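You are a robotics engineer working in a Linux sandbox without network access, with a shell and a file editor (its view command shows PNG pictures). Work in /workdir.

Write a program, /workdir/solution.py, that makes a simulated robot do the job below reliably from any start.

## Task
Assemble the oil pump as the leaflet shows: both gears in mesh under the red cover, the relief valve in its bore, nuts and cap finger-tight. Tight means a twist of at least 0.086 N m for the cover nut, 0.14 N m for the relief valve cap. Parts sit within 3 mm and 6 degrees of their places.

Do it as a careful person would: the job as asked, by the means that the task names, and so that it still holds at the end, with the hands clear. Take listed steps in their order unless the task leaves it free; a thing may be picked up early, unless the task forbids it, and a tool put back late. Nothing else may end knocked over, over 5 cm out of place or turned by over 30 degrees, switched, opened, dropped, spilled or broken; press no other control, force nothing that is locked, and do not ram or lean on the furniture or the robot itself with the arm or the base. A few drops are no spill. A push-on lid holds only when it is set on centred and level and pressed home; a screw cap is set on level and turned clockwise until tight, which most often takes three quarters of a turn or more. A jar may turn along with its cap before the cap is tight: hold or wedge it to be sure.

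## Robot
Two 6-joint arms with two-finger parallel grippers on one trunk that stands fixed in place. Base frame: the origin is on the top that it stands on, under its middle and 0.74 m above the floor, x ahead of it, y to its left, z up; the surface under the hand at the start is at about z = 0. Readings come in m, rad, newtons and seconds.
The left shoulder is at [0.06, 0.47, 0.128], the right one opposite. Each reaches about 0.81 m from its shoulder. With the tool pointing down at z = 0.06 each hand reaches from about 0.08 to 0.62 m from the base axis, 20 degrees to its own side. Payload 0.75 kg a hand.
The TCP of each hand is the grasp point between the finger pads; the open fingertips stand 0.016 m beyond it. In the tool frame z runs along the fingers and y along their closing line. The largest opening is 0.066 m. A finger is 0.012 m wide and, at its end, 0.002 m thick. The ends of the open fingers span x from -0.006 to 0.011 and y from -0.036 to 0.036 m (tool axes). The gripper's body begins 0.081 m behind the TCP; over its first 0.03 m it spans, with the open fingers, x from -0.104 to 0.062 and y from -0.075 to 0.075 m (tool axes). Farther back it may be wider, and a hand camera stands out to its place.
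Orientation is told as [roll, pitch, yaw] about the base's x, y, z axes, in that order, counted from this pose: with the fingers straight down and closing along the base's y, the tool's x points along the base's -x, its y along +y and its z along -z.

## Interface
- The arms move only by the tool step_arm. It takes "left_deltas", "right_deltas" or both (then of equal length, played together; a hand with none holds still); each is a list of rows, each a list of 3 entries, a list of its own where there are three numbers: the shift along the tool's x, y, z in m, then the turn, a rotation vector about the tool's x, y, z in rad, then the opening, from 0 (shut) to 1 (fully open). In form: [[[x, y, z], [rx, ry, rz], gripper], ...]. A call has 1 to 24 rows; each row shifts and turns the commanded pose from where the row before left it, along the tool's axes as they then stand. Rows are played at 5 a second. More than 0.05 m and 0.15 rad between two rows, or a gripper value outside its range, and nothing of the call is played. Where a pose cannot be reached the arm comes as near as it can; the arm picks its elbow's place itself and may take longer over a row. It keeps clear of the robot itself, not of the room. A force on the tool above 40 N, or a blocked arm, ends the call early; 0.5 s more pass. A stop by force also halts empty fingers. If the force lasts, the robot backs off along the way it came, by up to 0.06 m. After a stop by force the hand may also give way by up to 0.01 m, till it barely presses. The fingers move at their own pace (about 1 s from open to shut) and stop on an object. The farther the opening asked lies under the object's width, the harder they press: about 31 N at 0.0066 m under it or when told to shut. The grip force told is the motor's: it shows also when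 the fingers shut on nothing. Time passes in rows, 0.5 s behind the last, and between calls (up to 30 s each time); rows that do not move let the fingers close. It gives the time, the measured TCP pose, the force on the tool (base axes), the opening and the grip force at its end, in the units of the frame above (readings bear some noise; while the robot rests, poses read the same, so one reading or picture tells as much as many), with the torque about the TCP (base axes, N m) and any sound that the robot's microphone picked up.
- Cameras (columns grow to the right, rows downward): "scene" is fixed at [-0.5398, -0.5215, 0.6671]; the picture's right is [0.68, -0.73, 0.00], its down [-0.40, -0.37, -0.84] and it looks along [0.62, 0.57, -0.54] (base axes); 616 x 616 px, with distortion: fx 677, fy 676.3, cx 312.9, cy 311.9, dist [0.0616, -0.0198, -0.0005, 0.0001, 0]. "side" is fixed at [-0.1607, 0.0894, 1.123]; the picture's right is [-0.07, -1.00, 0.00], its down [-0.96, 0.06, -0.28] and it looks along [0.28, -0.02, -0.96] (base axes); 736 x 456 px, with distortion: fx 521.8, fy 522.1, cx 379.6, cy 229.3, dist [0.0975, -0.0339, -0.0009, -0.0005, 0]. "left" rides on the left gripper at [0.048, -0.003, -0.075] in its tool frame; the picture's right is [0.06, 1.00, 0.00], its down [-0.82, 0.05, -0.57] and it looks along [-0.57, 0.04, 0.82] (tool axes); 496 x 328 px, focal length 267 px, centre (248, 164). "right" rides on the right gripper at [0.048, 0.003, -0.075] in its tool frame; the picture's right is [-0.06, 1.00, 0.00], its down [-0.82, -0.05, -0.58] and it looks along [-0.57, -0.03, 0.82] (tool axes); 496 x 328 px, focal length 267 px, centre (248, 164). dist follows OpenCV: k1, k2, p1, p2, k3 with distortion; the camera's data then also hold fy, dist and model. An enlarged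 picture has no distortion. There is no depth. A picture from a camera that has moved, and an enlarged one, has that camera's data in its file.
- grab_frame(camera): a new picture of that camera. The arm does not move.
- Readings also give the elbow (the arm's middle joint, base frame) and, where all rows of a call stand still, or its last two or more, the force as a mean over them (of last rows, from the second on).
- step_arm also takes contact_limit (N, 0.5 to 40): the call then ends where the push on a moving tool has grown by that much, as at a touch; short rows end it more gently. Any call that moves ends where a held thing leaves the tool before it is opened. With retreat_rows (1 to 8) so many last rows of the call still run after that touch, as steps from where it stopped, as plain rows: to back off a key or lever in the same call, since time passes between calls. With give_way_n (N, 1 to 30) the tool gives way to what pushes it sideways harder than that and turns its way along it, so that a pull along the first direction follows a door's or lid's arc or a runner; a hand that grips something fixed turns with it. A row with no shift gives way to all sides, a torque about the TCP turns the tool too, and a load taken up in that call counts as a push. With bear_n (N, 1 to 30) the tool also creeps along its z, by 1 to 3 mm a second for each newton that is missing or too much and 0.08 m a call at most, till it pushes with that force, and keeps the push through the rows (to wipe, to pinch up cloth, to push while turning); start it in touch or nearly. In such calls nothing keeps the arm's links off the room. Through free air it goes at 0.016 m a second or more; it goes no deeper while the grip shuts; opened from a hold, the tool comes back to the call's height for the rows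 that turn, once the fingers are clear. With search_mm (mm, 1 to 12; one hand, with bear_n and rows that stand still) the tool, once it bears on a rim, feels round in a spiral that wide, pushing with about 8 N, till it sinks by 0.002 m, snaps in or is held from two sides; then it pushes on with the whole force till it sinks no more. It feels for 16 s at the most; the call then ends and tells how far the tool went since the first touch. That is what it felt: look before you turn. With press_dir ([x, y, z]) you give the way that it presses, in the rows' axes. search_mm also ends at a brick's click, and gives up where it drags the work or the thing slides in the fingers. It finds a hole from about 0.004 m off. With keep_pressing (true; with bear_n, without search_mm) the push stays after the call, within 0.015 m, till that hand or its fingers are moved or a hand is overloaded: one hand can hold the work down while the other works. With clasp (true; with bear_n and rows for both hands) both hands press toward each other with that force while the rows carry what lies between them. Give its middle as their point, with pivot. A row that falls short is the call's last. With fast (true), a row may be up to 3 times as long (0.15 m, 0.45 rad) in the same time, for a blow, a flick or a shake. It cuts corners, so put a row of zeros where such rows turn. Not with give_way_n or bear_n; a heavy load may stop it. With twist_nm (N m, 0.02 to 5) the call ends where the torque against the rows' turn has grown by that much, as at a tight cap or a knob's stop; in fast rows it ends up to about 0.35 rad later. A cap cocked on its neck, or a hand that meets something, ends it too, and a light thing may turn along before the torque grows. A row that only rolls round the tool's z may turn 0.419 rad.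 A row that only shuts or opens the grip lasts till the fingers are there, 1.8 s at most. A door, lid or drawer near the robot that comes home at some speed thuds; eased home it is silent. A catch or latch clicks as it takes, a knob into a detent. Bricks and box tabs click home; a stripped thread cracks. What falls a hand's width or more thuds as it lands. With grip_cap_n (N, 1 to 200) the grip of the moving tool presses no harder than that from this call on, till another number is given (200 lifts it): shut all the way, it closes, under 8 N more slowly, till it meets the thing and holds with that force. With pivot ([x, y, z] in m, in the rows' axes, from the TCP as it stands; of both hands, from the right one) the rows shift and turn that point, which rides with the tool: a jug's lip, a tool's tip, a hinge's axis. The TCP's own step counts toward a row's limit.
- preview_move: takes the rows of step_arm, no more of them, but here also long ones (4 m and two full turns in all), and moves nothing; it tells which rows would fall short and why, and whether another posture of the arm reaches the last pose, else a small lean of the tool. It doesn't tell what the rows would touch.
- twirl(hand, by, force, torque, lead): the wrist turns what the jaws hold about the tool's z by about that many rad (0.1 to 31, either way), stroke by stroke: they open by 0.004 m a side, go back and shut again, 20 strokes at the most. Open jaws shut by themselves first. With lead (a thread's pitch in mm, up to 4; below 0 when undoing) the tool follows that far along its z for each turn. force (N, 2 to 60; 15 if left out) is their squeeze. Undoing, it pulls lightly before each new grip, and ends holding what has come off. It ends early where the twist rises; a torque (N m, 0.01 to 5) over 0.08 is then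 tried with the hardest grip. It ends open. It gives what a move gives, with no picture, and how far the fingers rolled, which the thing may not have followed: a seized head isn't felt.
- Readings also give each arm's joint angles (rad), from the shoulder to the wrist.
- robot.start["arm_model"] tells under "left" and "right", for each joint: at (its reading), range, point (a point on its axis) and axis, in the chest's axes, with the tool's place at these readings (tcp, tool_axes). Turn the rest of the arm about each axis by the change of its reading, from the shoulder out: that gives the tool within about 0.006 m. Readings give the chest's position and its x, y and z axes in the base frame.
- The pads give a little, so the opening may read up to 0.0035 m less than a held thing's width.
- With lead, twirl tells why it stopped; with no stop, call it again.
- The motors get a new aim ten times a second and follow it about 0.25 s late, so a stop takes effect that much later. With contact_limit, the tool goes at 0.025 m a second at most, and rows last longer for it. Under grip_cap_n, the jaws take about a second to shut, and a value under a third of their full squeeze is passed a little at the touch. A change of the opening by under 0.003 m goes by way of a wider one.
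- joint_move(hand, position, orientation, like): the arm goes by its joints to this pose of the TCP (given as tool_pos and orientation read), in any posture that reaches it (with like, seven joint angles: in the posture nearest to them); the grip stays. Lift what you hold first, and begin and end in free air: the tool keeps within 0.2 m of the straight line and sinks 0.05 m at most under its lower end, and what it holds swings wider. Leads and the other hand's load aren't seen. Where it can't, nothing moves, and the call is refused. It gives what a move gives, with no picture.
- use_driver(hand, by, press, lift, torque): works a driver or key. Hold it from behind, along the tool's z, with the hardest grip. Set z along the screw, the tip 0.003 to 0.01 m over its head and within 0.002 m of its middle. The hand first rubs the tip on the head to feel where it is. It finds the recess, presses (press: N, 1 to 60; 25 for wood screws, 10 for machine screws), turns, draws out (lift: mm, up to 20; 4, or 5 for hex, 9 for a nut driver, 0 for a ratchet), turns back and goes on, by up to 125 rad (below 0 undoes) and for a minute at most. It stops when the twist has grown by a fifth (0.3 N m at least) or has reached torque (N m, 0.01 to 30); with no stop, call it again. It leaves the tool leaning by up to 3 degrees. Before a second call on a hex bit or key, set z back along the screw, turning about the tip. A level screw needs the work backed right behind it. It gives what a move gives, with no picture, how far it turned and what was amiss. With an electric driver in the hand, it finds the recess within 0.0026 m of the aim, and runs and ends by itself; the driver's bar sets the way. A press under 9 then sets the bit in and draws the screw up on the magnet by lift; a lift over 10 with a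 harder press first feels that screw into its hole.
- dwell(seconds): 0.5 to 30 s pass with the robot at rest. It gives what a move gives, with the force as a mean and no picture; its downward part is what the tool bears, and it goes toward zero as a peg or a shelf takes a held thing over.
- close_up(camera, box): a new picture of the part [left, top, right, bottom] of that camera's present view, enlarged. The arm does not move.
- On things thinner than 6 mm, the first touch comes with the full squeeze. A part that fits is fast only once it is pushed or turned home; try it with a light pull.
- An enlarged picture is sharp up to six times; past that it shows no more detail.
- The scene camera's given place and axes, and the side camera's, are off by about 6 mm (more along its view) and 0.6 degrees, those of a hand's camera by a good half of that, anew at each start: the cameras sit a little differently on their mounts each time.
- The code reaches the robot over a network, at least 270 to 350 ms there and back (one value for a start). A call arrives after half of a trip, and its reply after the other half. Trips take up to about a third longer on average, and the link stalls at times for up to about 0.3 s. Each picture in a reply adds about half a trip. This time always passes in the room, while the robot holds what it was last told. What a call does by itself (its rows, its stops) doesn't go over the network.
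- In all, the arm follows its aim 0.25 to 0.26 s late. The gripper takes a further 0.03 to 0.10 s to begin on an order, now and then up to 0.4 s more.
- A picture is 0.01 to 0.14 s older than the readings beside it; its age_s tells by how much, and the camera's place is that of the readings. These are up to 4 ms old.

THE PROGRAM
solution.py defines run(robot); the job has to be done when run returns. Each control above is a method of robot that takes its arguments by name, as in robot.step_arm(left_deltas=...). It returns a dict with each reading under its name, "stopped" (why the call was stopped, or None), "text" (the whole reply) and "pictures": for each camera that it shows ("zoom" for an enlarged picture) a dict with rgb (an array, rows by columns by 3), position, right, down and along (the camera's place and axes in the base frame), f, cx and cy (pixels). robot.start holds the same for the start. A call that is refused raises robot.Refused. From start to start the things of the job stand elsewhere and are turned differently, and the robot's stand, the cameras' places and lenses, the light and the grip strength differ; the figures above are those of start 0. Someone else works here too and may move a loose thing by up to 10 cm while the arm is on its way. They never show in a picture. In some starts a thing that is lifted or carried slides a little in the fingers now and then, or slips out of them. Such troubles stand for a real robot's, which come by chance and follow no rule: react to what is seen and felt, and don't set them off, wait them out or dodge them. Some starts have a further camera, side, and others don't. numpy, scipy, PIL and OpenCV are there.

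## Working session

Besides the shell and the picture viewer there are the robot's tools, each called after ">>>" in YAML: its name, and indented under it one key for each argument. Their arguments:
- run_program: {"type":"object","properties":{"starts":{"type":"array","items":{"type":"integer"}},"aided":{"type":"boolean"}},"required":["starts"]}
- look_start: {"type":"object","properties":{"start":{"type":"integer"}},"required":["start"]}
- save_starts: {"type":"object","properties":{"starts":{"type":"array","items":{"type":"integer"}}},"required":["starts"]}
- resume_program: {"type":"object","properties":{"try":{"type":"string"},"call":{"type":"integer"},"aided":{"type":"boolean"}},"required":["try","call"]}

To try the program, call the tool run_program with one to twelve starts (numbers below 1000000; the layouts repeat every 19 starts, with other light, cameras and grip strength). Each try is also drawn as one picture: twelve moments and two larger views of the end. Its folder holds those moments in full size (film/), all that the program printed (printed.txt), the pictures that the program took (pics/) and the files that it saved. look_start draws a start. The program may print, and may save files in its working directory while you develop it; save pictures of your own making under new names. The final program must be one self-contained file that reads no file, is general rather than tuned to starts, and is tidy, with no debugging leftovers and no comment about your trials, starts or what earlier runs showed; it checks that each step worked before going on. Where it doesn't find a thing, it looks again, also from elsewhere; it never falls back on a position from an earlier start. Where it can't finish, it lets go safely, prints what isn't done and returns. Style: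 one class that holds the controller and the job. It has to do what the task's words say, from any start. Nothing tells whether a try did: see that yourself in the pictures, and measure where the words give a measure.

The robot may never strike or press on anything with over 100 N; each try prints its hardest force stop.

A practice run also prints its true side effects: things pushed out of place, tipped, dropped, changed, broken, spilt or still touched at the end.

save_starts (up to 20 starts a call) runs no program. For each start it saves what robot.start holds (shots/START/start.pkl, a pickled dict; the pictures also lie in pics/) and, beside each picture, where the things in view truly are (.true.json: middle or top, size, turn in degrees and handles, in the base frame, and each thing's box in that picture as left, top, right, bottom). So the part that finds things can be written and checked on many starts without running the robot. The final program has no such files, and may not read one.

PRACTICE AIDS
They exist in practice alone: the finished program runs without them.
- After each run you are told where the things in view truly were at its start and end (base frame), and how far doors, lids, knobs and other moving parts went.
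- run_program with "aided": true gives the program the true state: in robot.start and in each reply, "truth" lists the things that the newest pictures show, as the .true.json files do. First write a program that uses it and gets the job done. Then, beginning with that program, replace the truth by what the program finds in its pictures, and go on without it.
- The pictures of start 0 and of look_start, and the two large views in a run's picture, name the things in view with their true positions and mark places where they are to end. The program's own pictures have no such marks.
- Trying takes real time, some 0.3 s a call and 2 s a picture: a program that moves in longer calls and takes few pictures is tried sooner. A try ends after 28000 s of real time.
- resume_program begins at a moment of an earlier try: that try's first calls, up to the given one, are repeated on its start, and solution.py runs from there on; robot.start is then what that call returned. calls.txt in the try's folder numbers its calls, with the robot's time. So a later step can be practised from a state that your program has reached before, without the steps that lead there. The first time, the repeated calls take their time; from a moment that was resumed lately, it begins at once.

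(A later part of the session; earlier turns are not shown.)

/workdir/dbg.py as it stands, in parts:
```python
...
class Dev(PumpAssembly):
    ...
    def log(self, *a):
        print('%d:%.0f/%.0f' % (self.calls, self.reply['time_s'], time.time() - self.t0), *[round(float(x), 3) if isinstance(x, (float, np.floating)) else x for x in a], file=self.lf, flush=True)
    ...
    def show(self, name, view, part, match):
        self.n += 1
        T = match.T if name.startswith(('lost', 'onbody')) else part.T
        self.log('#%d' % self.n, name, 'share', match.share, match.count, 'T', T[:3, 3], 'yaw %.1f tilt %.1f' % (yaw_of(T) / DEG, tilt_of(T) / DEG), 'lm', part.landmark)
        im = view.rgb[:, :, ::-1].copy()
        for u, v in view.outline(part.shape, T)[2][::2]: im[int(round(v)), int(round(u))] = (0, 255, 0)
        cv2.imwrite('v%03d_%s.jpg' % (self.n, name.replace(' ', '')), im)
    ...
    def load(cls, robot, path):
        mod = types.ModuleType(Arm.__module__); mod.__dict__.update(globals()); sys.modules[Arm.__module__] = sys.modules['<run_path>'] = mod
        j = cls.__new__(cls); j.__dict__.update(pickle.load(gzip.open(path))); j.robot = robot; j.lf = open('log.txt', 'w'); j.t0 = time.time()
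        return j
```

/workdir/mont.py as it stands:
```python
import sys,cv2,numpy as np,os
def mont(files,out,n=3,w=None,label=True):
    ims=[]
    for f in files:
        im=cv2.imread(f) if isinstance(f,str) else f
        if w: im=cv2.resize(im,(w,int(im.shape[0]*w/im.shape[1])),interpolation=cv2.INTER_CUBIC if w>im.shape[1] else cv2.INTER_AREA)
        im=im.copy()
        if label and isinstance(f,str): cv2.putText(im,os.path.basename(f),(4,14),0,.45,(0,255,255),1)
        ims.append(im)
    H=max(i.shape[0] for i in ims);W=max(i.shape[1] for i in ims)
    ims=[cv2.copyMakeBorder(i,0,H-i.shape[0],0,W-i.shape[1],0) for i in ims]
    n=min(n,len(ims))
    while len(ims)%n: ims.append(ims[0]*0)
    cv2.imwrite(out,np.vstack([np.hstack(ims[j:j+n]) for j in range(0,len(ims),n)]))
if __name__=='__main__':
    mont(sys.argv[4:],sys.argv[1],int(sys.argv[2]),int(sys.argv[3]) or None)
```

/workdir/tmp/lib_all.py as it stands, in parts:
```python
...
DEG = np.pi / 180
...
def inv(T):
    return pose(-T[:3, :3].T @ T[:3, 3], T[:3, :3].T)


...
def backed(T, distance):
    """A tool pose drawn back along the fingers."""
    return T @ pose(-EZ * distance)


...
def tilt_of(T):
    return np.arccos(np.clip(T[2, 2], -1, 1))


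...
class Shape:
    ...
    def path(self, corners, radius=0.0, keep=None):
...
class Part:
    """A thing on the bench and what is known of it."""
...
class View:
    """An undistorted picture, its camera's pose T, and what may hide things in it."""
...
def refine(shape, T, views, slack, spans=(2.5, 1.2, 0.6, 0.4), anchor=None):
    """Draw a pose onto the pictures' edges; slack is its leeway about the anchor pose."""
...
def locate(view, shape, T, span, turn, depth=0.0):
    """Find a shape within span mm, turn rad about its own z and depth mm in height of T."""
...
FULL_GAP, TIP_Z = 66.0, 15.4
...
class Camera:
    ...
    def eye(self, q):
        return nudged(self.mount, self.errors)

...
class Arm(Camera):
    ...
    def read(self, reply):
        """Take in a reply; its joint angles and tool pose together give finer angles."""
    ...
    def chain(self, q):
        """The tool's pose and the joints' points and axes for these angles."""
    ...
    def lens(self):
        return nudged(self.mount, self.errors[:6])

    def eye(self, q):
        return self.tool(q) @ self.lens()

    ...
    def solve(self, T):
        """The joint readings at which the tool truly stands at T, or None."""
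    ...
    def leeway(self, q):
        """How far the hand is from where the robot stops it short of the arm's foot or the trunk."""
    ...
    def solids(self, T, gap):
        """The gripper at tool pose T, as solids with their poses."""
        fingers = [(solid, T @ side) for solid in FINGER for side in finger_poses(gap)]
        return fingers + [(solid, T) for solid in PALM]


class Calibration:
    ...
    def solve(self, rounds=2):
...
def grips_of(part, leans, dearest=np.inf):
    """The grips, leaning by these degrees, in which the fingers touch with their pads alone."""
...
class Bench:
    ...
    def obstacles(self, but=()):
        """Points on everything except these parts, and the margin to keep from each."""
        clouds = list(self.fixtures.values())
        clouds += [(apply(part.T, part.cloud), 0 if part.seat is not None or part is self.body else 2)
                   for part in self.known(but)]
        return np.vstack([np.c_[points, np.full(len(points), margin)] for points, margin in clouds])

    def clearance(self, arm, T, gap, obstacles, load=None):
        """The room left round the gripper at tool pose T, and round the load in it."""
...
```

```bash
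cd /workdir && awk -F: '$1>=590 && $1<=755' runs/023_start1/log.txt | grep -v "TRUE \(drive\|idler\|cover\)\|settle" | cut -c1-150 | awk '/inch/{printf "%s(%s) ", $3,$5; next}{print}' | cut -c1-900| head -70
```

```text
590:1124/1043 on body [-0.51  0.23  1.05  0.17 -0.03  0.62] 0.822
590:1124/1043 #146 onbody_nut share 0.822 349 T [  93.48 -292.57   69.94] yaw -84.0 tilt 0.2 lm None
590:1124/1043 SWEEP 189.248 right 300.0
591:1131/1047 travel right 4 [  92.95 -292.38  112.88] [-0.42  0.11  1.19 -0.01 -0.09  0.4 ]
592:1131/1048 #147 look_body share 0.801 617 T [  44.69 -297.65   -0.26] yaw -174.6 tilt 0.0 lm 32
593:1131/1050 on body [-0.65  0.08 -0.14 -0.88  0.44 -0.48] 0.83
593:1131/1050 #148 onbody_nut share 0.83 417 T [  94.13 -293.06   68.8 ] yaw -84.4 tilt 1.0 lm None
596:1138/1055 regrip 13.0 [ 0.68  0.4  -0.33  0.12 -0.22  0.02]
598:1144/1065 swift 4.974 to turn 32.725 twist 0.06 None [-0.04  0.61  0.89]
601:1149/1069     TRUE body [  41.2  -295.53    0.  ] -176.0 0
601:1149/1069     TRUE nut [  89. -292.   69.] 170.0 0
601:1149/1070 on body [ 0.02  0.13 -0.13 -1.18  1.17 -0.35] 0.816
601:1149/1070 #149 onbody_nut share 0.816 385 T [  94.13 -293.19   67.86] yaw -9.8 tilt 1.7 lm None
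602:1151/1072 regrip 13.0 [ 0.19  0.31  0.2   0.57 -0.26 -0.77]
604:1156/1081 swift 5.23 to turn 27.495 twist 0.04 None [-0.06  0.73  1.03]
607:1161/1085     TRUE nut [  -8. -299.   62.] 71.0 0
607:1161/1085     TRUE nut [  90. -293.   68.] -130.0 0
607:1161/1085 on body [-0.22  0.65 -0.03 -1.73  1.6   0.57] 0.754
607:1161/1085 #150 onbody_nut share 0.754 395 T [  94.4  -293.81   66.96] yaw 51.1 tilt 2.4 lm None
608:1164/1088 regrip 13.0 [ 0.05 -0.21 -0.02  0.73 -0.27 -0.53]
610:1169/1097 swift 5.246 to turn 22.249 twist -0.04 None [ 0.08 -0.04  0.68]
613:1174/1101     TRUE body [  41.4  -296.52    0.  ] -177.0 0
613:1174/1101     TRUE nut [  90. -293.   67.] -70.0 0
613:1174/1101 on body [ 0.08  0.53 -0.32 -1.12  1.36 -0.45] 0.792
613:1174/1101 #151 onbody_nut share 0.792 380 T [  94.37 -294.35   65.67] yaw 110.1 tilt 1.8 lm None
615:1178/1104 regrip 13.0 [-0.13 -0.47  0.24  0.05 -0.22 -0.66]
617:1183/1114 swift 5.228 to turn 17.021 twist 0.0 None [0.09 0.15 1.07]
620:1188/1118     TRUE nut [  90. -294.   65.] -9.0 0
620:1188/1119 on body [-0.21  0.7  -0.14 -0.33  0.58  1.  ] 0.8
620:1188/1119 #152 onbody_nut share 0.8 380 T [  94.65 -295.03   64.85] yaw 171.6 tilt 0.7 lm None
621:1191/1121 regrip 13.0 [-0.17 -0.48  0.06  0.22 -0.37 -0.09]
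623:1196/1130 swift 5.253 to turn 11.768 twist -0.03 None [0.17 0.07 0.66]
626:1201/1135     TRUE nut [  90. -295.   64.] 50.0 0
626:1201/1135 on body [-0.31  0.45  0.04 -1.87  1.96  0.12] 0.801
626:1201/1135 #153 onbody_nut share 0.801 381 T [  95.   -295.45   64.03] yaw -129.3 tilt 2.7 lm None
627:1203/1137 regrip 13.0 [-0.01 -0.46 -0.63  0.39 -0.45 -0.06]
629:1208/1149 swift 5.238 to turn 6.53 twist 0.02 None [0.34 0.14 0.09]
632:1214/1154     TRUE body [  41.6  -297.51    0.  ] -178.0 0
632:1214/1154     TRUE nut [  -8. -299.   62.] 70.0 0
632:1214/1154     TRUE nut [  90. -295.   63.] 110.0 0
632:1214/1154 on body [ 0.07  0.95 -0.18 -0.09 -0.43  1.37] 0.79
632:1214/1154 #154 onbody_nut share 0.79 366 T [  95.03 -296.4    62.81] yaw -68.1 tilt 0.4 lm None
634:1217/1158 regrip 13.0 [ 0.31 -0.05  0.6  -0.01 -0.08 -0.57]
636:1222/1170 swift 4.53 to turn 2.0 twist -0.01 None [0.13 0.34 1.03]
1.87(0.02) 1.74(0.0) 1.61(-0.01) 1.48(0.0) 1.35(0.02) 1.27(0.0) 645:1235/1191     TRUE nut [  -7. -299.   62.] 70.0 0
645:1235/1191     TRUE nut [  91. -296.   62.] 171.0 0
645:1235/1191 on body [-0.18  0.85 -0.25  0.44 -0.36  0.79] 0.826
645:1235/1191 #155 onbody_nut share 0.826 363 T [  95.28 -297.22   61.73] yaw -8.6 tilt 0.6 lm None
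646:1237/1195 regrip 13.0 [ 0.07 -0.28  0.45  0.1  -0.15 -0.41]
647:1238/1197 swift 0.0 to turn 1.27 twist 0 None [ 0.22 -0.31  0.36]
1.14(-0.01) 1.01(0.06) 0.88(0.02) 0.75(0.06) 0.62(0.08) 0.49(0.0) 0.36(0.04) 0.23(-0.01) 0.1(0.05) -0.03(0.01) -0.16(0.02) -0.29(0.04) -0.42(0.17) -0.55(0.107) -0.68(0.137) -0.81(0.177) -0.94(0.18) -1.07(0.19) -1.2(0.177) -1.33(0.123) -1.46(0.2) -1.59(0.15) -1.72(0.2) -1.85(0.2) -1.98(0.087) -2.11(0.137) -2.24(0.143) -2.37(0.197) -2.5(0.203) -2.63(0.21) 729:1333/1350     TRUE body [  57.92 -264.82    0.  ] 143.0 0
729:1333/1350     TRUE nut [  19. -235.   62.] 31.0 0
729:1333/1350     TRUE nut [  97. -295.   62.] 11.0 0
729:1333/1351 #156 lost_body share 0.495 109 T [  38.86 -299.98  -20.94] yaw 177.1 tilt 2.8 lm None
729:1333/1351 SEARCH body
732:1333/1356 #157 found_body share 0.827 761 T [  61.73 -267.51   -0.14] yaw 143.5 tilt 0.0 lm 33
732:1333/1356 found by side [0.44 0.83 0.79 2.49]
732:1333/1356 SETBACK the body was not where it had been
732:1333/1357 SWEEP 199.376 right 300.0
734:1347/1361 travel right 4 [ 101.12 -296.66  105.84] [-0.43  0.43  0.07  0.24  0.01 -0.46]
735:1347/1362 #158 look_body share 0.839 459 T [  61.55 -266.6    -0.21] yaw 143.8 tilt 0.0 lm 33
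736:1347/1363 on body [ -0.55  -0.21  -0.16  -0.29   0.13 -14.33] 0.806
736:1347/1363 #159 onbody_nut share 0.806 382 T [ 101.65 -295.72   61.62] yaw 71.9 tilt 0.3 lm None
743:1360/1368 regrip 13.0 [ 1.06  1.14  0.49  0.31 -0.19 -0.14]
744:1361/1370 swift 0.0 to turn -2.63 twist 0 None [1.06 1.14 0.49]
-2.76(0.243) 752:1370/1380     TRUE body [  58.08 -265.94    0.  ] 142.0 0
752:1370/1380     TRUE nut [  19. -236.   62.] 30.0 0
752:1370/1380     TRUE nut [  97. -296.   62.] 9.0 0
752:1370/1380 #160 look_body share 0.827 676 T [  61.76 -267.4    -0.37] yaw 143.2 tilt 0.0 lm 34
753:1370/1381 on body [-0.26 -0.16 -0.8  -0.43  0.06  6.05] 0.86
```

```bash
cd /workdir && python3 mont.py tmp/m.png 4 400 runs/023_start1/v10[7-9]* runs/023_start1/v11[0-4]* runs/023_start1/v14[5-9]* runs/023_start1/v15[0-6]*
```

```text
(no output)
```

View /workdir/tmp/m.png

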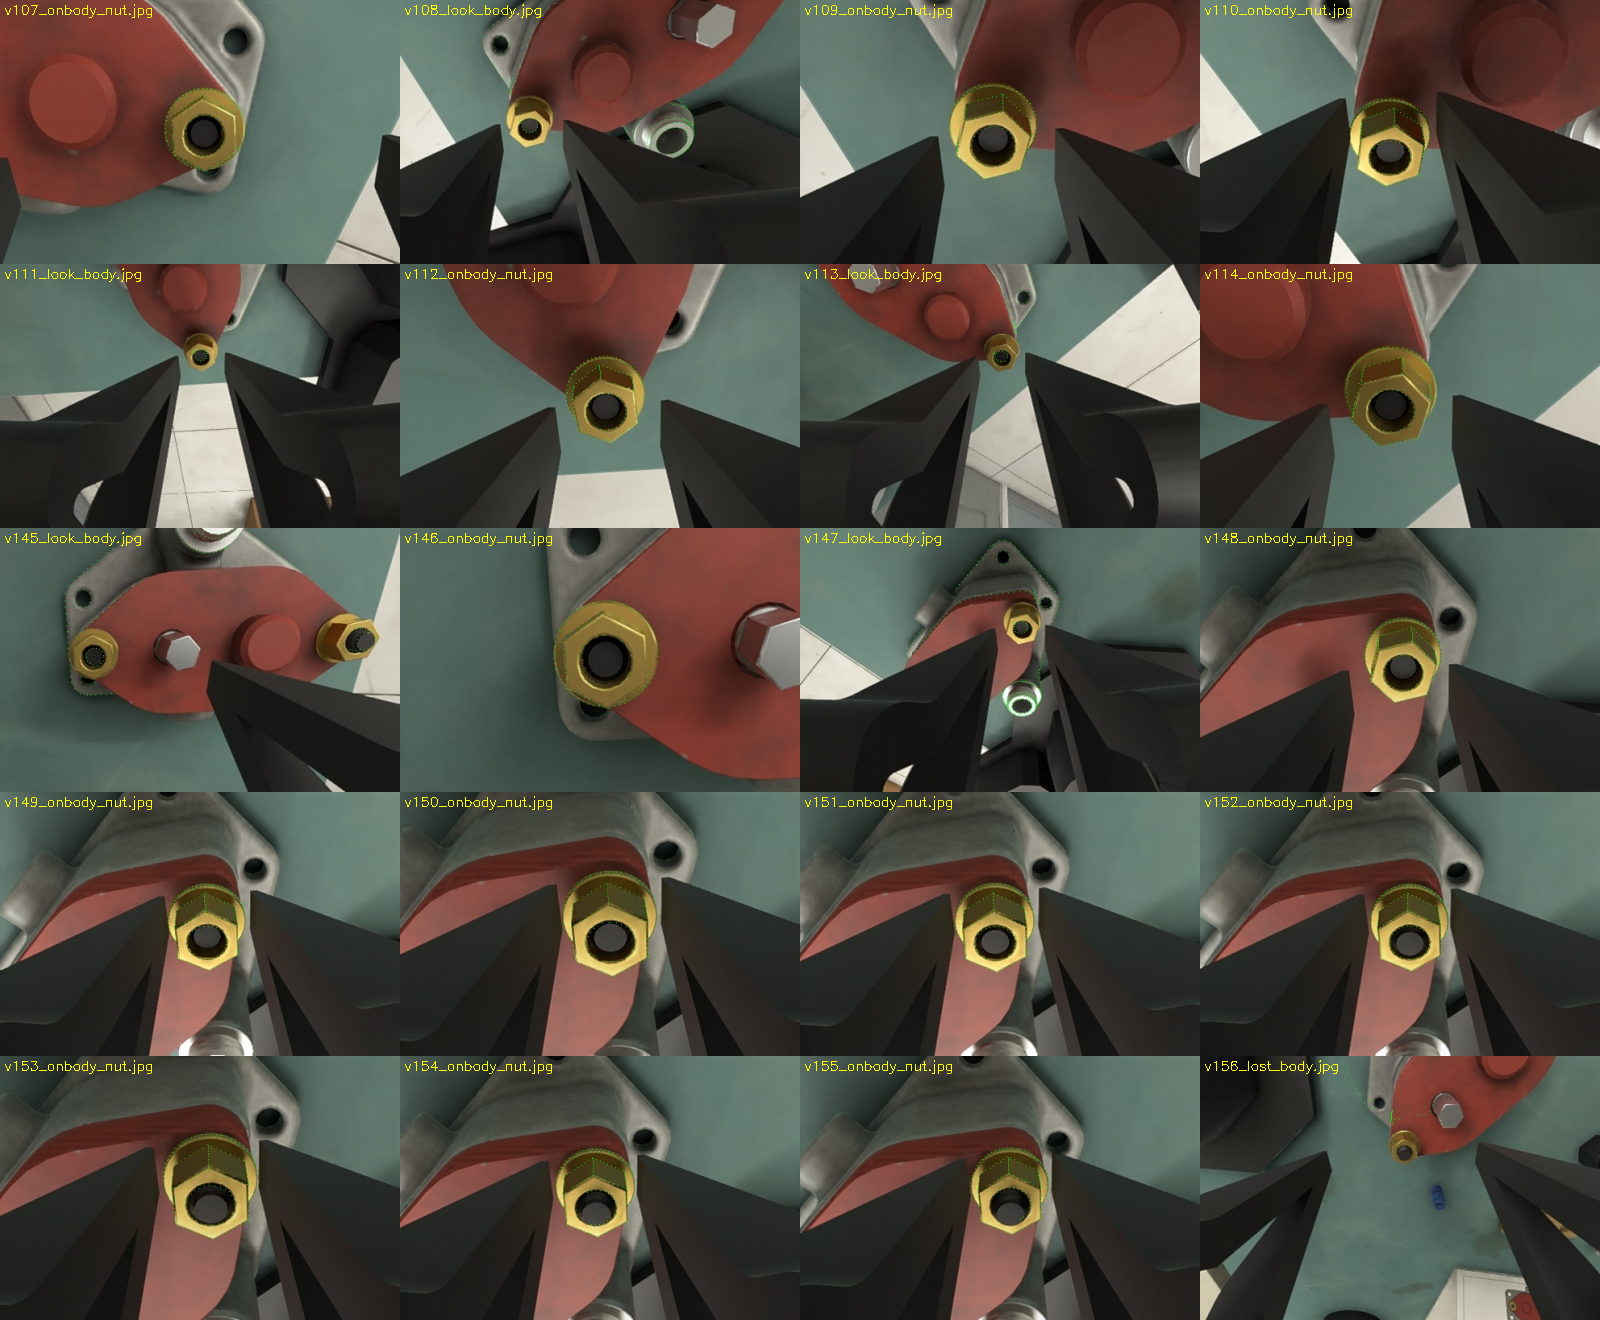

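```bash
cd /workdir && for d in runs/023_start1 runs/019_start2 runs/019_start5 runs/019_start6; do echo "== $d" $(grep -m1 force $d/log.txt); grep " inch \|DONE \(nut\|cap\)" $d/log.txt | awk '/inch/{ if($3<0.8) printf "%.2f:%d/%d/%.1f  ", $3,$5*100,$7*1000,$9; next}{print "\n",$3,$4}'; done
```

```text
== runs/023_start1 51:106/108 gap 58.0 force 32.9
0.68:2/19/13.0  0.55:1/9/13.0  0.42:1/10/13.0  0.29:-2/16/13.0  0.16:1/17/13.0  0.03:2/21/13.0  -0.10:7/16/13.0  -0.23:-2/16/13.0  -0.36:1/16/13.0  -0.49:0/17/13.0  -0.51:0/14/13.0  -0.64:1/11/13.0  -0.77:3/14/13.0  -0.90:5/20/13.0  -1.03:8/24/13.0  -1.16:1/13/13.0  -1.29:3/15/13.0  -1.42:-1/14/13.0  -1.55:3/14/13.0  -1.68:2/20/13.0  -1.81:2/25/13.0  -1.94:5/21/13.0  -2.07:2/26/13.0  -2.20:0/20/13.0  -2.33:7/22/13.0  -2.46:14/21/13.0  -2.59:17/33/13.0  -2.72:19/38/13.0  -2.85:20/36/13.3  
 DONE nut
0.75:6/21/13.0  0.62:8/27/13.0  0.49:0/19/13.0  0.36:4/24/13.0  0.23:-1/15/13.0  0.10:5/22/13.0  -0.03:1/27/13.0  -0.16:2/20/13.0  -0.29:4/21/13.0  -0.42:17/29/13.0  -0.55:10/24/13.0  -0.68:13/27/13.0  -0.81:17/23/13.3  -0.94:18/34/13.6  -1.07:19/28/14.2  -1.20:17/34/14.5  -1.33:12/33/14.2  -1.46:20/29/14.2  -1.59:15/23/14.2  -1.72:20/33/14.2  -1.85:20/31/13.6  -1.98:8/23/12.8  -2.11:13/30/12.5  -2.24:14/29/12.2  -2.37:19/30/11.9  -2.50:20/35/11.9  -2.63:21/34/11.9  -2.76:24/30/13.3  
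 DONE nut
0.70:4/37/26.4  0.57:3/37/26.4  0.44:4/37/26.4  0.31:10/50/26.4  0.18:18/52/26.4  0.05:23/51/26.4  -0.08:21/56/26.4  -0.09:28/61/26.4  
 DONE cap
== runs/019_start2 68:131/200 gap 12.2 force 32.5
0.69:2/-23/13.0  0.56:1/-12/13.0  0.43:4/-17/13.0  0.30:7/-23/13.0  0.17:3/-20/13.0  0.04:7/-23/13.0  -0.09:6/-15/13.0  -0.23:0/-20/13.0  -0.36:9/-23/13.0  -0.49:13/-27/13.0  -0.62:19/-27/13.0  -0.75:25/-35/13.0  
 DONE nut
0.69:6/7/13.0  0.56:6/10/13.0  0.43:6/12/13.0  0.30:7/14/13.0  0.17:5/7/13.0  0.04:4/13/13.0  -0.09:3/13/13.0  -0.23:1/14/13.0  -0.36:9/11/13.0  -0.49:13/20/13.0  -0.62:19/29/13.0  -0.75:25/30/13.0  
 DONE nut
0.69:7/20/26.2  0.56:1/20/26.2  0.43:0/16/26.2  0.30:6/18/26.2  0.17:0/17/26.2  0.04:11/23/26.2  -0.09:18/23/26.2  -0.23:28/22/26.2  
 DONE cap
== runs/019_start5 51:110/159 gap 12.4 force 27.4
0.69:-6/-11/13.2  0.56:3/-15/13.2  0.43:0/-17/13.2  0.30:1/-20/13.2  0.17:2/-19/13.2  0.04:1/-15/13.2  -0.09:3/-26/13.2  -0.23:11/-25/13.2  -0.36:15/-28/13.2  -0.49:28/-33/13.2  
 DONE nut
0.69:0/-32/13.2  0.56:4/-28/13.2  0.43:5/-32/13.2  0.30:6/-33/13.2  0.17:5/-31/13.2  0.04:10/-31/13.2  -0.09:20/-42/13.2  -0.23:23/-42/13.2  
 DONE nut
0.69:4/-27/26.4  0.56:5/-30/26.4  0.43:4/-28/26.4  0.30:5/-29/26.4  0.17:7/-30/26.4  0.04:11/-32/26.4  -0.09:18/-41/26.4  -0.23:26/-43/26.4  
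 DONE cap
== runs/019_start6 52:104/149 gap 12.2 force 21.3
0.69:5/16/13.2  0.56:3/16/13.2  0.43:4/18/13.2  0.30:4/18/13.2  0.17:3/18/13.2  0.04:7/19/13.2  -0.09:5/21/13.2  -0.23:1/12/13.2  -0.36:11/18/13.2  -0.49:15/21/13.2  -0.62:24/28/13.2  
 DONE nut
0.69:4/29/13.2  0.56:2/22/13.2  0.43:1/22/13.2  0.30:4/25/13.2  0.17:-1/25/13.2  0.04:3/28/13.2  -0.09:8/26/13.2  -0.23:20/38/13.2  -0.36:21/36/13.5  
 DONE nut
0.69:6/31/26.4  0.56:0/32/26.4  0.43:6/41/26.4  0.30:9/37/26.4  0.17:10/35/26.4  0.04:15/42/26.4  -0.09:27/47/26.4  
 DONE cap
```

```bash
cd /workdir && ls runs/023_start1/pics | sed -n '1,6p;200,206p'; ls runs/023_start1 | grep -v "^v"; sed -n '364,368p' runs/023_start1/calls.txt | cut -c1-200; cat runs/023_start1/pics/$(ls runs/023_start1/pics | grep json | sed -n 100p) | head -c 700; ls runs/019_start2 | grep -v "^v"; du -sh runs
```

```text
000_left.json
000_left.png
000_right.json
000_right.png
000_scene.json
000_scene.png
347_zoom.png
349_zoom.json
349_zoom.png
350_zoom.json
350_zoom.png
352_zoom.json
352_zoom.png
calls.txt
film
film.png
log.txt
moves.pkl
pics
printed.txt
solution.py
state_234.pkl.gz
state_292.pkl.gz
state_327.pkl.gz
state_45.pkl.gz
state_556.pkl.gz
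state_753.pkl.gz
state_784.pkl.gz
state_814.pkl.gz
state_963.pkl.gz
state_965.pkl.gz
364 771.9 s step_arm
365 775.4 s step_arm
366 775.8 s close_up
367 778.2 s step_arm
368 779.3 s step_arm
{"position": [0.1671, 0.0007, 0.1397], "right": [0.6377, -0.7701, -0.0112], "down": [-0.712, -0.5951, 0.3726], "along": [-0.2937, -0.2297, -0.928], "f": 276.0, "cx": 256.3, "cy": 169.5, "age_s": 0.023}calls.txt
film
film.png
log.txt
moves.pkl
pics
printed.txt
solution.py
state_130.pkl.gz
state_176.pkl.gz
state_315.pkl.gz
state_453.pkl.gz
state_489.pkl.gz
state_518.pkl.gz
state_60.pkl.gz
state_625.pkl.gz
state_627.pkl.gz
state_87.pkl.gz
1.5G	runs
```

```bash
cd /workdir && cat >> dev.py <<'E'
def load_state(path):
    import gzip,types
    exec(open('/workdir/dbg.py').read(),globals())
    m=types.ModuleType('x'); m.__dict__.update(globals()); sys.modules['<run_path>']=sys.modules['solution']=m
    return pickle.load(gzip.open(path))
def pic(d,n):
    p=json.load(open(f'{d}/pics/{n:03d}_zoom.json')); p['rgb']=cv2.imread(f'{d}/pics/{n:03d}_zoom.png')[:,:,::-1]; return p
E
cat > t17.py <<'E'
from dev import *
import re
for d in sys.argv[1:]:
    st=load_state(max(glob.glob(d+'/state_*'),key=lambda f:int(re.findall(r'_(\d+)\.pkl',f)[0])))
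    L=open(d+'/log.txt').read().split('\n'); print(d)
    for i,l in enumerate(L):
        if 'SWEEP' in l: arm=[a for a in st['arms'] if a.name==l.split()[3]][0]
        if 'onbody_' in l and any('swift' in x or 'inch' in x for x in [y for y in L[i-9:i] if 'TRUE' not in y][-2:]) :
            kind=l.split()[2][7:]; n=int(l.split(':')[0]); p=pic(d,n); part=Part(kind); g=grips_of(part,[0],0)[0]
            v=View(p,arm.lens(),arm.solids(np.eye(4),1.16*g.width+4)[:4])
            m=locate(v,part.shape,inv(g.G),6,0.5); m=refine(part.shape,m.T,[v],[5,5,5,.1,.1,.1],(0.6,.4,.3,.3))
            nxt=next(x for x in L[i:] if 'regrip' in x); prv=[x for x in L[:i] if 'swift' in x][-1]
            print(n,kind,'%.2f'%m.share,m.T[:2,3],'tip over foot %.1f'%(m.T[2,3]-TIP_Z),'tilt %.1f'%(180-tilt_of(m.T)/DEG),'| after swift',prv[prv.index('['):],' '.join(nxt.split()[1:7]))
E
python3 t17.py runs/023_start1 runs/019_start2 runs/019_start6 | cut -c1-150
```

```text
runs/023_start1Traceback (most recent call last):
  File "/workdir/t17.py", line 9, in <module>
    kind=l.split()[2][7:]; n=int(l.split(':')[0]); p=pic(d,n); part=Part(kind); g=grips_of(part,[0],0)[0]
                                                     ~~~^^^^^
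  File "/workdir/dev.py", line 36, in pic
    p=json.load(open(f'{d}/pics/{n:03d}_zoom.json')); p['rgb']=cv2.imread(f'{d}/pics/{n:03d}_zoom.png')[:,:,::-1]; return p
                ~~~~^^^^^^^^^^^^^^^^^^^^^^^^^^^^^^^
FileNotFoundError: [Errno 2] No such file or directory: 'runs/023_start1/pics/366_zoom.json'
```

```bash
cd /workdir && ls runs/023_start1/pics | grep png | sed 's/_zoom.png//' | tr '\n' ' ' | cut -c1-900; echo; grep close_up runs/023_start1/calls.txt | cut -d' ' -f1 | tr '\n' ' '; echo; grep -v "close_up\|step_arm" runs/023_start1/calls.txt
```

```text
000_left.png 000_right.png 000_scene.png 000_side.png 001 007 008 009 011 012 013 014 016 017 018 020 021 025 026 027 028 031 032 038 039 040 041 042 043 047 048 049 050 051 052 057 060 062 073 075 085 087 097 099 1022 1023 110 112 122 124 134 136 146 149 158 160 169 171 182 184 194 196 205 207 216 218 221 223 226 234 240 242 248 251 254 255 257 258 272 273 277 280 283 285 287 296 302 306 312 314 318 319 321 322 333 334 337 341 345 347 349 350 352 353 370 371 373 375 379 381 383 384 387 388 399 400 402 403 412 419 420 429 430 439 440 448 455 456 465 472 473 482 489 499 506 513 520 528 529 537 548 571 592 607 608 611 616 619 621 623 624 627 628 642 643 645 646 654 660 667 674 680 686 700 785 786 787 788 791 792 809 810 812 816 820 822 824 825 828 829 840 841 843 846 849 851 853 854 859 860 871 872 874 877 880 882 884 885 887 888 906 907 910 911 920 927 937 946 954 961 968 974 981 988 994 

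1 6 7 8 9 10 11 12 13 14 15 16 17 19 20 21 22 24 25 29 30 31 32 33 34 37 38 39 40 41 42 45 47 49 57 59 67 69 77 79 88 90 98 100 108 110 119 121 129 131 139 141 151 153 161 163 171 173 181 183 186 188 190 198 203 205 211 213 216 217 219 220 233 234 238 240 243 245 247 256 261 265 271 273 276 277 279 280 291 292 294 298 302 304 306 307 309 310 326 327 329 331 335 337 339 340 342 343 354 355 357 358 366 373 374 383 384 392 393 401 408 409 417 424 425 434 441 450 457 464 470 478 479 487 498 520 541 555 556 559 564 567 569 571 572 575 576 589 590 592 593 601 607 613 620 626 632 645 729 730 731 732 735 736 752 753 755 759 763 765 767 768 771 772 783 784 786 789 792 794 796 797 801 802 813 814 816 819 822 824 826 827 829 830 848 849 851 852 861 868 878 887 895 902 908 914 921 928 934 962 963 
2 1.9 s joint_move
4 6.0 s joint_move
```

```bash
cd /workdir && python3 - <<'E'
s=open('dev.py').read()
s=s.replace("def pic(d,n):\n","def pic(d,n):\n    k=[int(l.split()[0]) for l in open(d+'/calls.txt') if 'close_up' in l].index(n); n=sorted(int(os.path.basename(f).split('_')[0]) for f in glob.glob(d+'/pics/*_zoom.png'))[k]\n")
open('dev.py','w').write(s)
E
python3 t17.py runs/023_start1 runs/019_start2 runs/019_start6 | cut -c1-150
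```

```text
runs/023_start1
366 nut 0.84 [-3.01 -0.59] tip over foot 4.4 tilt 1.4 | after swift [-0.21  0.09  1.03] regrip 15.1 [ 0.45 -0.03 -0.14
401 nut 0.84 [-0.78  0.61] tip over foot 3.5 tilt 1.1 | after swift [ 0.02  1.06 -0.22] regrip 17.7 [ 0.39 0.25 0.8
417 nut 0.87 [-0.93 -0.65] tip over foot 4.6 tilt 1.0 | after swift [-0.58  0.54  0.78] regrip 16.5 [-0.33 -0.24 0.57 -0.05
434 nut 0.91 [-0.9   0.19] tip over foot 4.1 tilt 1.0 | after swift [ 0.15  1.12 -0.06] regrip 13.0 [-0.05 -0.31 -0.7 -0.31
441 nut 0.89 [-0.62 -0.17] tip over foot 4.1 tilt 0.7 | after swift [-0.12  0.11 -0.26] regrip 13.0 [ 0.53 -0.72 -0.88
450 nut 0.88 [-1.83  0.15] tip over foot 4.6 tilt 1.9 | after swift [ 0.42 -0.03 -0.44] regrip 13.0 [ 0.26 -0.59 -0.57
457 nut 0.88 [-2.01  0.07] tip over foot 4.3 tilt 1.9 | after swift [ 0.15  0.55 -0.  ] regrip 13.0 [-0.13 -0. -0.61 0.04
464 nut 0.88 [-0.12  0.18] tip over foot 4.2 tilt 2.0 | after swift [-0.19  0.92 -0.18] regrip 13.0 [-0.08 0.34 -1.16 0.12
470 nut 0.88 [-0.75  0.38] tip over foot 4.9 tilt 2.5 | after swift [-0.45  0.75 -0.81] regrip 16.5 [-0.07 0.2 0.24 0.19
487 nut 0.86 [0.   1.51] tip over foot 3.4 tilt 1.4 | after swift [-0.46  0.46 -0.07] regrip 13.0 [-0.04 0.02 -0.51 -0.37
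498 nut 0.86 [-0.25  0.46] tip over foot 4.2 tilt 0.3 | after swift [-0.19  0.5  -0.41] regrip 13.0 [ 0.07 0.6 -0.87
520 nut 0.84 [0.04 0.36] tip over foot 4.4 tilt 0.3 | after swift [ 0.01  0.61 -0.87] regrip 13.0 [ 0. 0.4 -1.05
541 nut 0.85 [-0.04  0.23] tip over foot 4.3 tilt 0.5 | after swift [-0.05  0.44 -1.01] regrip 13.0 [ 0. 0.22 -0.82
601 nut 0.77 [-0.18 -0.28] tip over foot 4.8 tilt 2.1 | after swift [-0.04  0.61  0.89] regrip 13.0 [ 0.19 0.31 0.2
607 nut 0.82 [-0.96  0.02] tip over foot 5.5 tilt 2.1 | after swift [-0.06  0.73  1.03] regrip 13.0 [ 0.05 -0.21 -0.02
613 nut 0.78 [-1.   -0.01] tip over foot 5.5 tilt 2.6 | after swift [ 0.08 -0.04  0.68] regrip 13.0 [-0.13 -0.47 0.24 0.05
620 nut 0.81 [-1.07  0.31] tip over foot 5.3 tilt 1.2 | after swift [0.09 0.15 1.07] regrip 13.0 [-0.17 -0.48 0.06 0.22
626 nut 0.82 [-1.14  0.71] tip over foot 5.9 tilt 2.0 | after swift [0.17 0.07 0.66] regrip 13.0 [-0.01 -0.46 -0.63 0.39
632 nut 0.81 [-0.3   0.59] tip over foot 5.4 tilt 3.4 | after swift [0.34 0.14 0.09] regrip 13.0 [ 0.31 -0.05 0.6
645 nut 0.81 [-0.23  0.25] tip over foot 4.1 tilt 0.5 | after swift [0.13 0.34 1.03] regrip 13.0 [ 0.07 -0.28 0.45
861 cap 0.84 [-0.59  0.03] tip over foot 16.0 tilt 0.6 | after swift [-0.35  0.42  0.9 ] regrip 26.4 [-0.06 -0.38 0.03 -0.06
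868 cap 0.84 [-0.87  0.9 ] tip over foot 16.7 tilt 0.2 | after swift [-0.56  0.04  0.26] regrip 26.4 [ 0.75 -0.52 -0.35
887 cap 0.84 [-0.89  1.15] tip over foot 16.6 tilt 0.2 | after swift [-0.08  0.28  0.32] regrip 26.4 [-0.37 0.14 -0.49 0.05
895 cap 0.85 [-0.69  0.63] tip over foot 17.1 tilt 0.2 | after swift [-0.43  0.28 -0.11] regrip 26.4 [-0.15 -0.25 0.11 -0.12
908 cap 0.84 [ 0.19 -0.25] tip over foot 16.6 tilt 0.3 | after swift [-0.66 -0.2   0.25] regrip 26.4 [ 0.27 -0.1 -0.44
934 cap 0.81 [-0.26  0.62] tip over foot 16.1 tilt 0.2 | after swift [-0.44 -0.31  0.72] regrip 26.4 [ 0.1 -0.67 0.6
runs/019_start2
220 nut 0.88 [0.09 1.11] tip over foot 5.2 tilt 0.8 | after swift [-0.87  0.38  0.41] regrip 13.0 [-0.46 -0.26 -0.09 -0.18
229 nut 0.90 [ 0.56 -0.09] tip over foot 4.4 tilt 0.9 | after swift [-0.96 -0.79  0.5 ] regrip 13.0 [-0.09 -0.34 -0.77 -0.32
235 nut 0.88 [0.41 0.31] tip over foot 5.3 tilt 0.2 | after swift [-0.31 -0.54 -0.17] regrip 13.0 [-0.23 -0.23 -1.25 0.33
249 nut 0.89 [0.49 0.74] tip over foot 5.3 tilt 0.6 | after swift [-0.86 -0.67 -0.26] regrip 13.0 [-0.26 0.06 -1.24 0.21
257 nut 0.90 [0.43 0.81] tip over foot 6.0 tilt 0.6 | after swift [-0.58 -0.15 -0.52] regrip 13.0 [ 0.12 -0.43 1.16
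264 nut 0.89 [-0.24  0.66] tip over foot 3.7 tilt 1.4 | after swift [-0.09 -0.69  1.87] regrip 13.0 [-0.4 0.25 0.5 -0.33
270 nut 0.88 [0.79 1.55] tip over foot 4.5 tilt 0.6 | after swift [-0.98 -0.16  1.09] regrip 13.0 [-0.07 -0.41 0.34 0.02
279 nut 0.86 [0.96 0.56] tip over foot 4.2 tilt 0.9 | after swift [-0.19 -0.67  1.08] regrip 13.0 [ 0.17 -0.01 -0.56
302 nut 0.82 [0.16 0.8 ] tip over foot 4.9 tilt 1.0 | after swift [ 0.45 -0.54 -0.05] regrip 13.0 [ 0.61 0.65 0.2
358 nut 0.83 [-1.11 -0.06] tip over foot 3.6 tilt 1.3 | after swift [0.3  0.05 1.96] regrip 13.0 [-0.57 -0.32 -0.98 -0.12
367 nut 0.84 [-0.   -0.33] tip over foot 4.7 tilt 0.2 | after swift [-0.06  0.23 -0.18] regrip 13.0 [-0.11 0.23 -1.21 -0.03
373 nut 0.88 [ 0.11 -0.48] tip over foot 4.8 tilt 0.2 | after swift [-0.08  0.5  -0.31] regrip 13.0 [ 0.13 0.26 -1.32
379 nut 0.85 [-0.27 -0.97] tip over foot 5.2 tilt 1.8 | after swift [ 0.35  0.68 -0.54] regrip 13.0 [ 0.63 1.58 0.78
389 nut 0.77 [-1.05 -1.66] tip over foot 3.7 tilt 1.0 | after swift [-0.36  2.99  1.42] regrip 13.0 [-0.3 -0.08 -0.36 -0.15
404 nut 0.88 [ 1.25 -0.18] tip over foot 3.6 tilt 3.3 | after swift [ 0.33 -0.01  0.5 ] regrip 13.0 [ 0.2 0.3 -0.07
412 nut 0.86 [-0.49 -0.18] tip over foot 4.9 tilt 1.9 | after swift [0.33 0.72 0.61] regrip 13.0 [-0.31 -0.01 -0.68 -0.07
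418 nut 0.85 [-0.04 -0.03] tip over foot 5.0 tilt 0.7 | after swift [0.44 0.48 0.36] regrip 13.0 [-0.27 0.12 -1.18 0.1
440 nut 0.82 [ 0.48 -0.34] tip over foot 5.2 tilt 3.6 | after swift [-0.12  0.25 -0.82] regrip 13.0 [ 0.09 0.03 -0.31
565 cap 0.88 [ 0.17 -0.01] tip over foot 16.9 tilt 0.5 | after swift [0.43 0.17 0.92] regrip 26.2 [ 0.28 -0.18 -0.67
571 cap 0.88 [0.19 0.04] tip over foot 17.7 tilt 0.6 | after swift [0.09 0.29 0.35] regrip 26.2 [ 0.19 -0.19 -1.31
577 cap 0.91 [ 0.68 -0.02] tip over foot 18.4 tilt 0.8 | after swift [ 0.16  0.16 -0.57] regrip 26.2 [ 0.66 0.11 -1.86
616 cap 0.85 [1.29 1.31] tip over foot 18.0 tilt 1.0 | after swift [ 0.37  0.32 -0.56] regrip 26.2 [ 0.16 -0.5 1.3
runs/019_start6
200 nut 0.89 [-0.33  0.51] tip over foot 5.0 tilt 2.0 | after swift [ 0.3  -0.65  0.86] regrip 13.2 [ 0.38 -0.73 0.51
208 nut 0.88 [-0.42 -0.76] tip over foot 3.8 tilt 0.7 | after swift [0.67 0.02 1.04] regrip 13.2 [-0.17 -0.07 0.4 -0.02
224 nut 0.88 [0.18 0.31] tip over foot 3.3 tilt 0.3 | after swift [-0.46 -0.05  1.35] regrip 13.2 [-0.06 -0.23 0.25 0.06
230 nut 0.88 [0.34 0.17] tip over foot 3.8 tilt 0.4 | after swift [-0.49 -0.06  1.03] regrip 13.2 [-0.27 0.09 0.15 0.07
236 nut 0.89 [0.61 0.18] tip over foot 4.0 tilt 0.8 | after swift [-0.5   0.18  0.77] regrip 13.2 [-0.48 0.21 -0.2 0.02
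242 nut 0.90 [ 0.07 -0.38] tip over foot 3.9 tilt 0.6 | after swift [-0.72  0.82  0.76] regrip 13.2 [-0.71 0.17 -0.38 0.04
248 nut 0.88 [0.52 0.44] tip over foot 4.3 tilt 0.4 | after swift [-0.08  0.45  0.27] regrip 13.2 [-0.65 -0.03 -1.02 0.1
254 nut 0.87 [0.59 0.09] tip over foot 4.6 tilt 1.1 | after swift [-0.69  0.13 -0.09] regrip 13.2 [-0.17 0.13 -0.97 0.11
276 nut 0.85 [0.75 0.06] tip over foot 4.7 tilt 0.3 | after swift [-0.48  0.18 -0.67] regrip 13.2 [-0.08 0. 0.09 0.01
326 nut 0.87 [-0.21 -0.96] tip over foot 2.2 tilt 0.5 | after swift [-0.66  0.54  1.27] regrip 13.2 [ 0.38 0.1 0.53
335 nut 0.84 [0.48 0.11] tip over foot 3.1 tilt 0.4 | after swift [0.35 0.06 1.39] regrip 13.2 [ 0.61 0.01 0.67
341 nut 0.85 [ 0.05 -0.46] tip over foot 3.4 tilt 0.8 | after swift [0.5  0.44 1.13] regrip 13.2 [ 0.1 0.22 0.19
347 nut 0.87 [0.39 0.29] tip over foot 3.9 tilt 0.4 | after swift [0.58 0.46 0.97] regrip 13.2 [ 0.23 -0.14 -0.01
353 nut 0.86 [0.14 0.12] tip over foot 4.2 tilt 0.9 | after swift [ 0.81 -0.21  0.54] regrip 13.2 [ 0.16 -0.21 -0.78
359 nut 0.88 [0.43 0.13] tip over foot 4.7 tilt 1.3 | after swift [ 0.67  0.11 -0.04] regrip 13.2 [ 0.24 0.04 -1.18
365 nut 0.87 [0.6 0.2] tip over foot 5.3 tilt 0.5 | after swift [ 0.39  0.18 -0.45] regrip 13.2 [-0.05 -0.3 -0.52 -0.2
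372 nut 0.84 [0.89 1.46] tip over foot 4.3 tilt 0.8 | after swift [ 0.54 -0.02  0.34] regrip 13.2 [-0.17 0.09 0.91 -0.11
397 nut 0.82 [0.61 0.25] tip over foot 3.5 tilt 0.4 | after swift [-0.05  0.73  1.25] regrip 13.2 [-0.02 -0.01 -0.73 -0.12
523 cap 0.86 [-0.2   0.13] tip over foot 15.1 tilt 0.6 | after swift [0.03 0.25 2.02] regrip 26.4 [ 0.3 -0.28 1.37
529 cap 0.83 [-0.24  0.56] tip over foot 15.7 tilt 0.5 | after swift [-0.13 -0.31  2.1 ] regrip 26.4 [0.73 0.53 0.68 0.25
554 cap 0.83 [0.02 0.29] tip over foot 17.4 tilt 0.5 | after swift [0.74 0.14 0.16] regrip 26.4 [-0.77 -0.16 0.91 0.08
```

```bash
cd /workdir && python3 - <<'E'
d='runs/023_start1'
t={int(l.split()[0]):float(l.split()[1]) for l in open(d+'/calls.txt')}
for l in open(d+'/log.txt'):
    if 'regrip' in l:
        n=int(l.split(':')[0]); print(l.split()[2],round(t[n]-t[n-1],1),end=' | ')
E
```

```text
13.0 1.6 | 15.1 1.1 | 16.5 1.1 | 17.7 1.1 | 13.0 1.1 | 17.7 1.7 | 13.0 1.1 | 16.5 1.1 | 13.0 1.6 | 13.0 1.6 | 13.0 1.5 | 13.0 1.1 | 13.0 1.6 | 13.0 2.0 | 16.5 1.6 | 13.0 1.1 | 13.0 1.6 | 13.0 1.9 | 13.0 1.5 | 13.0 2.0 | 13.0 1.6 | 13.0 2.0 | 13.0 2.0 | 13.0 1.6 | 13.0 2.0 | 13.0 1.5 | 13.0 1.6 | 13.0 1.9 | 13.0 1.7 | 26.4 1.1 | 26.4 1.1 | 26.4 1.2 | 26.4 1.5 | 26.4 1.1 | 26.4 1.1 | 26.4 1.6 | 26.4 2.0 | 26.4 1.1 | 26.4 1.1 | 26.4 2.1 | 26.4 1.5 | 
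```

```bash
cd /workdir && cat > t18.py <<'E'
from dev import *
import re
for d in sys.argv[1:]:
    st=load_state(max(glob.glob(d+'/state_*'),key=lambda f:int(re.findall(r'_(\d+)\.pkl',f)[0])))
    t={int(l.split()[0]):float(l.split()[1]) for l in open(d+'/calls.txt')}
    M=st['moves']; A=[];b=[]
    for l in open(d+'/log.txt'):
        if ' lower ' in l:
            tt=t[int(l.split(':')[0])]; m=min(M,key=lambda m:abs(m[1]-tt))
            if abs(m[1]-tt)>0.5: continue
            F=np.array(eval(l[l.rindex('['):])); arm=[a for a in st['arms'] if a.name==m[0]][0]
            T,p,ax=arm.chain(m[4]); J=np.c_[np.cross(ax,T[:3,3]-p)/1000,ax]; Ji=np.linalg.inv(J)[:3]
            side=m[0]=='left'
            A.append(np.c_[-Ji*(m[5]-m[4]),(Ji*m[8])[:,1:3],Ji*side,Ji*(1-side)]); b.append(F)
    A=np.vstack(A); b=np.concatenate(b); x=np.linalg.solve(A.T@A+1e-7*np.eye(20),A.T@b); print(d,len(b)//3,x[:8],'rms',(A@x-b).std(),b.std())
E
python3 t18.py runs/023_start1 runs/019_start2 runs/019_start5 runs/019_start6
```

```text
runs/023_start1 59 [ 39.11  39.05 101.61 108.95 254.72  -1.99  -2.93   1.95] rms 1.7213953848594616 4.804213560725119
runs/019_start2 44 [   71.02    10.68   -44.98 -1233.61   189.24     3.56    -0.59    -4.32] rms 2.3322582164656325 3.774300207579276
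runs/019_start5 47 [  96.19   39.04   25.08 1460.26  172.36  -31.19   -0.34    1.26] rms 2.4999799863120966 4.099095555978588
runs/019_start6 53 [  70.49   60.4   -82.33 1176.21  197.88  -13.77   -0.28    1.23] rms 2.274017548822679 4.159168618411224
```

```bash
cd /workdir && cat exp10.py | head -50; cat > t19.py <<'E'
from dev import *
st=load_state('runs/023_start3/state_187.pkl.gz')
j=Dev.__new__(Dev); j.__dict__.update(st); j.log=print
part=j.steps[3][0]; arm=j.arms[1]; print(part.T[:3,3], np.linalg.norm((part.T[:3,3]-arm.base)[:2]), arm.errors[6:]/DEG)
ob=j.bench.obstacles([part]); out=[]
for g in grips_of(part,range(-72,73,12)):
    T=part.T@g.G; q=arm.solve(T); qb=arm.solve(backed(T,35))
    if q is None or qb is None: continue
    out.append((round(arm.leeway(q),1),round(arm.leeway(qb),1),round(180-tilt_of(T)/DEG),round(T[2,0],2),g.cost,round(g.width,1),round(j.bench.clearance(arm,T,g.wide,ob),1),(arm.chain(q)[0]-T)[:3,3],q))
out.sort(key=lambda o:-o[0])
for o in out[:25]: print(*o)
E
python3 t19.py
```

```text
import re
def run(robot):
    j=Dev(robot)
    for a in j.arms: j.park(a)
    rng=np.random.default_rng(int(abs(robot.start['pictures']['side']['position'][0])*1e4)); data=[]
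    while len(data)<420:
        a=j.arms[rng.integers(2)]; kind=len(data)%2
        R=rot(unit(np.r_[rng.normal(size=2),0])*rng.uniform(0,50)*DEG*(rng.random()<0.7))@rot(EZ*rng.uniform(0,6.28))@DOWN
        if kind:
            b=-np.sign(a.base[1])*rng.uniform(0,110)*DEG; z=rng.uniform(12,110)
            p0,p1=a.base+rot(EZ*b)@(260,0,z),a.base+rot(EZ*b)@(90,0,z)
        else:
            b=np.sign(a.base[1])*rng.uniform(-40,110)*DEG; z=rng.uniform(3.5,12)**2
            p0,p1=rot(EZ*b)@(210,0,z),rot(EZ*b)@(10,0,z)
        A,B=pose(p0,R),pose(p1,R); qa,qb=a.solve(A),a.solve(pose(p0*.4+p1*.6,R))
        if qa is None or qb is None or abs(qa[5]-qb[5])>2 or max(abs(qa[5]),abs(qb[5]))>2.8: continue
        rows=[]; at=a.chain(a.command)[0]
        for T in (raised(a.chain((a.q*2+qa)/3)[0],40),raised(a.chain((a.q+2*qa)/3)[0],60),A,B):
            st=between(np.eye(4),inv(at)@T); at=T; rows.append([(st[:3]/1000).tolist(),st[3:].tolist(),0.4])
        t=robot.preview_move(**{a.name+'_deltas':rows})['text']
        data.append((a.name,kind,A,B,t))
    pickle.dump(data,open('self.pkl','wb'))Traceback (most recent call last):
  File "/workdir/t19.py", line 3, in <module>
    j=Dev.__new__(Dev); j.__dict__.update(st); j.log=print
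      ^^^
NameError: name 'Dev' is not defined. Did you mean: 'DEG'?
```

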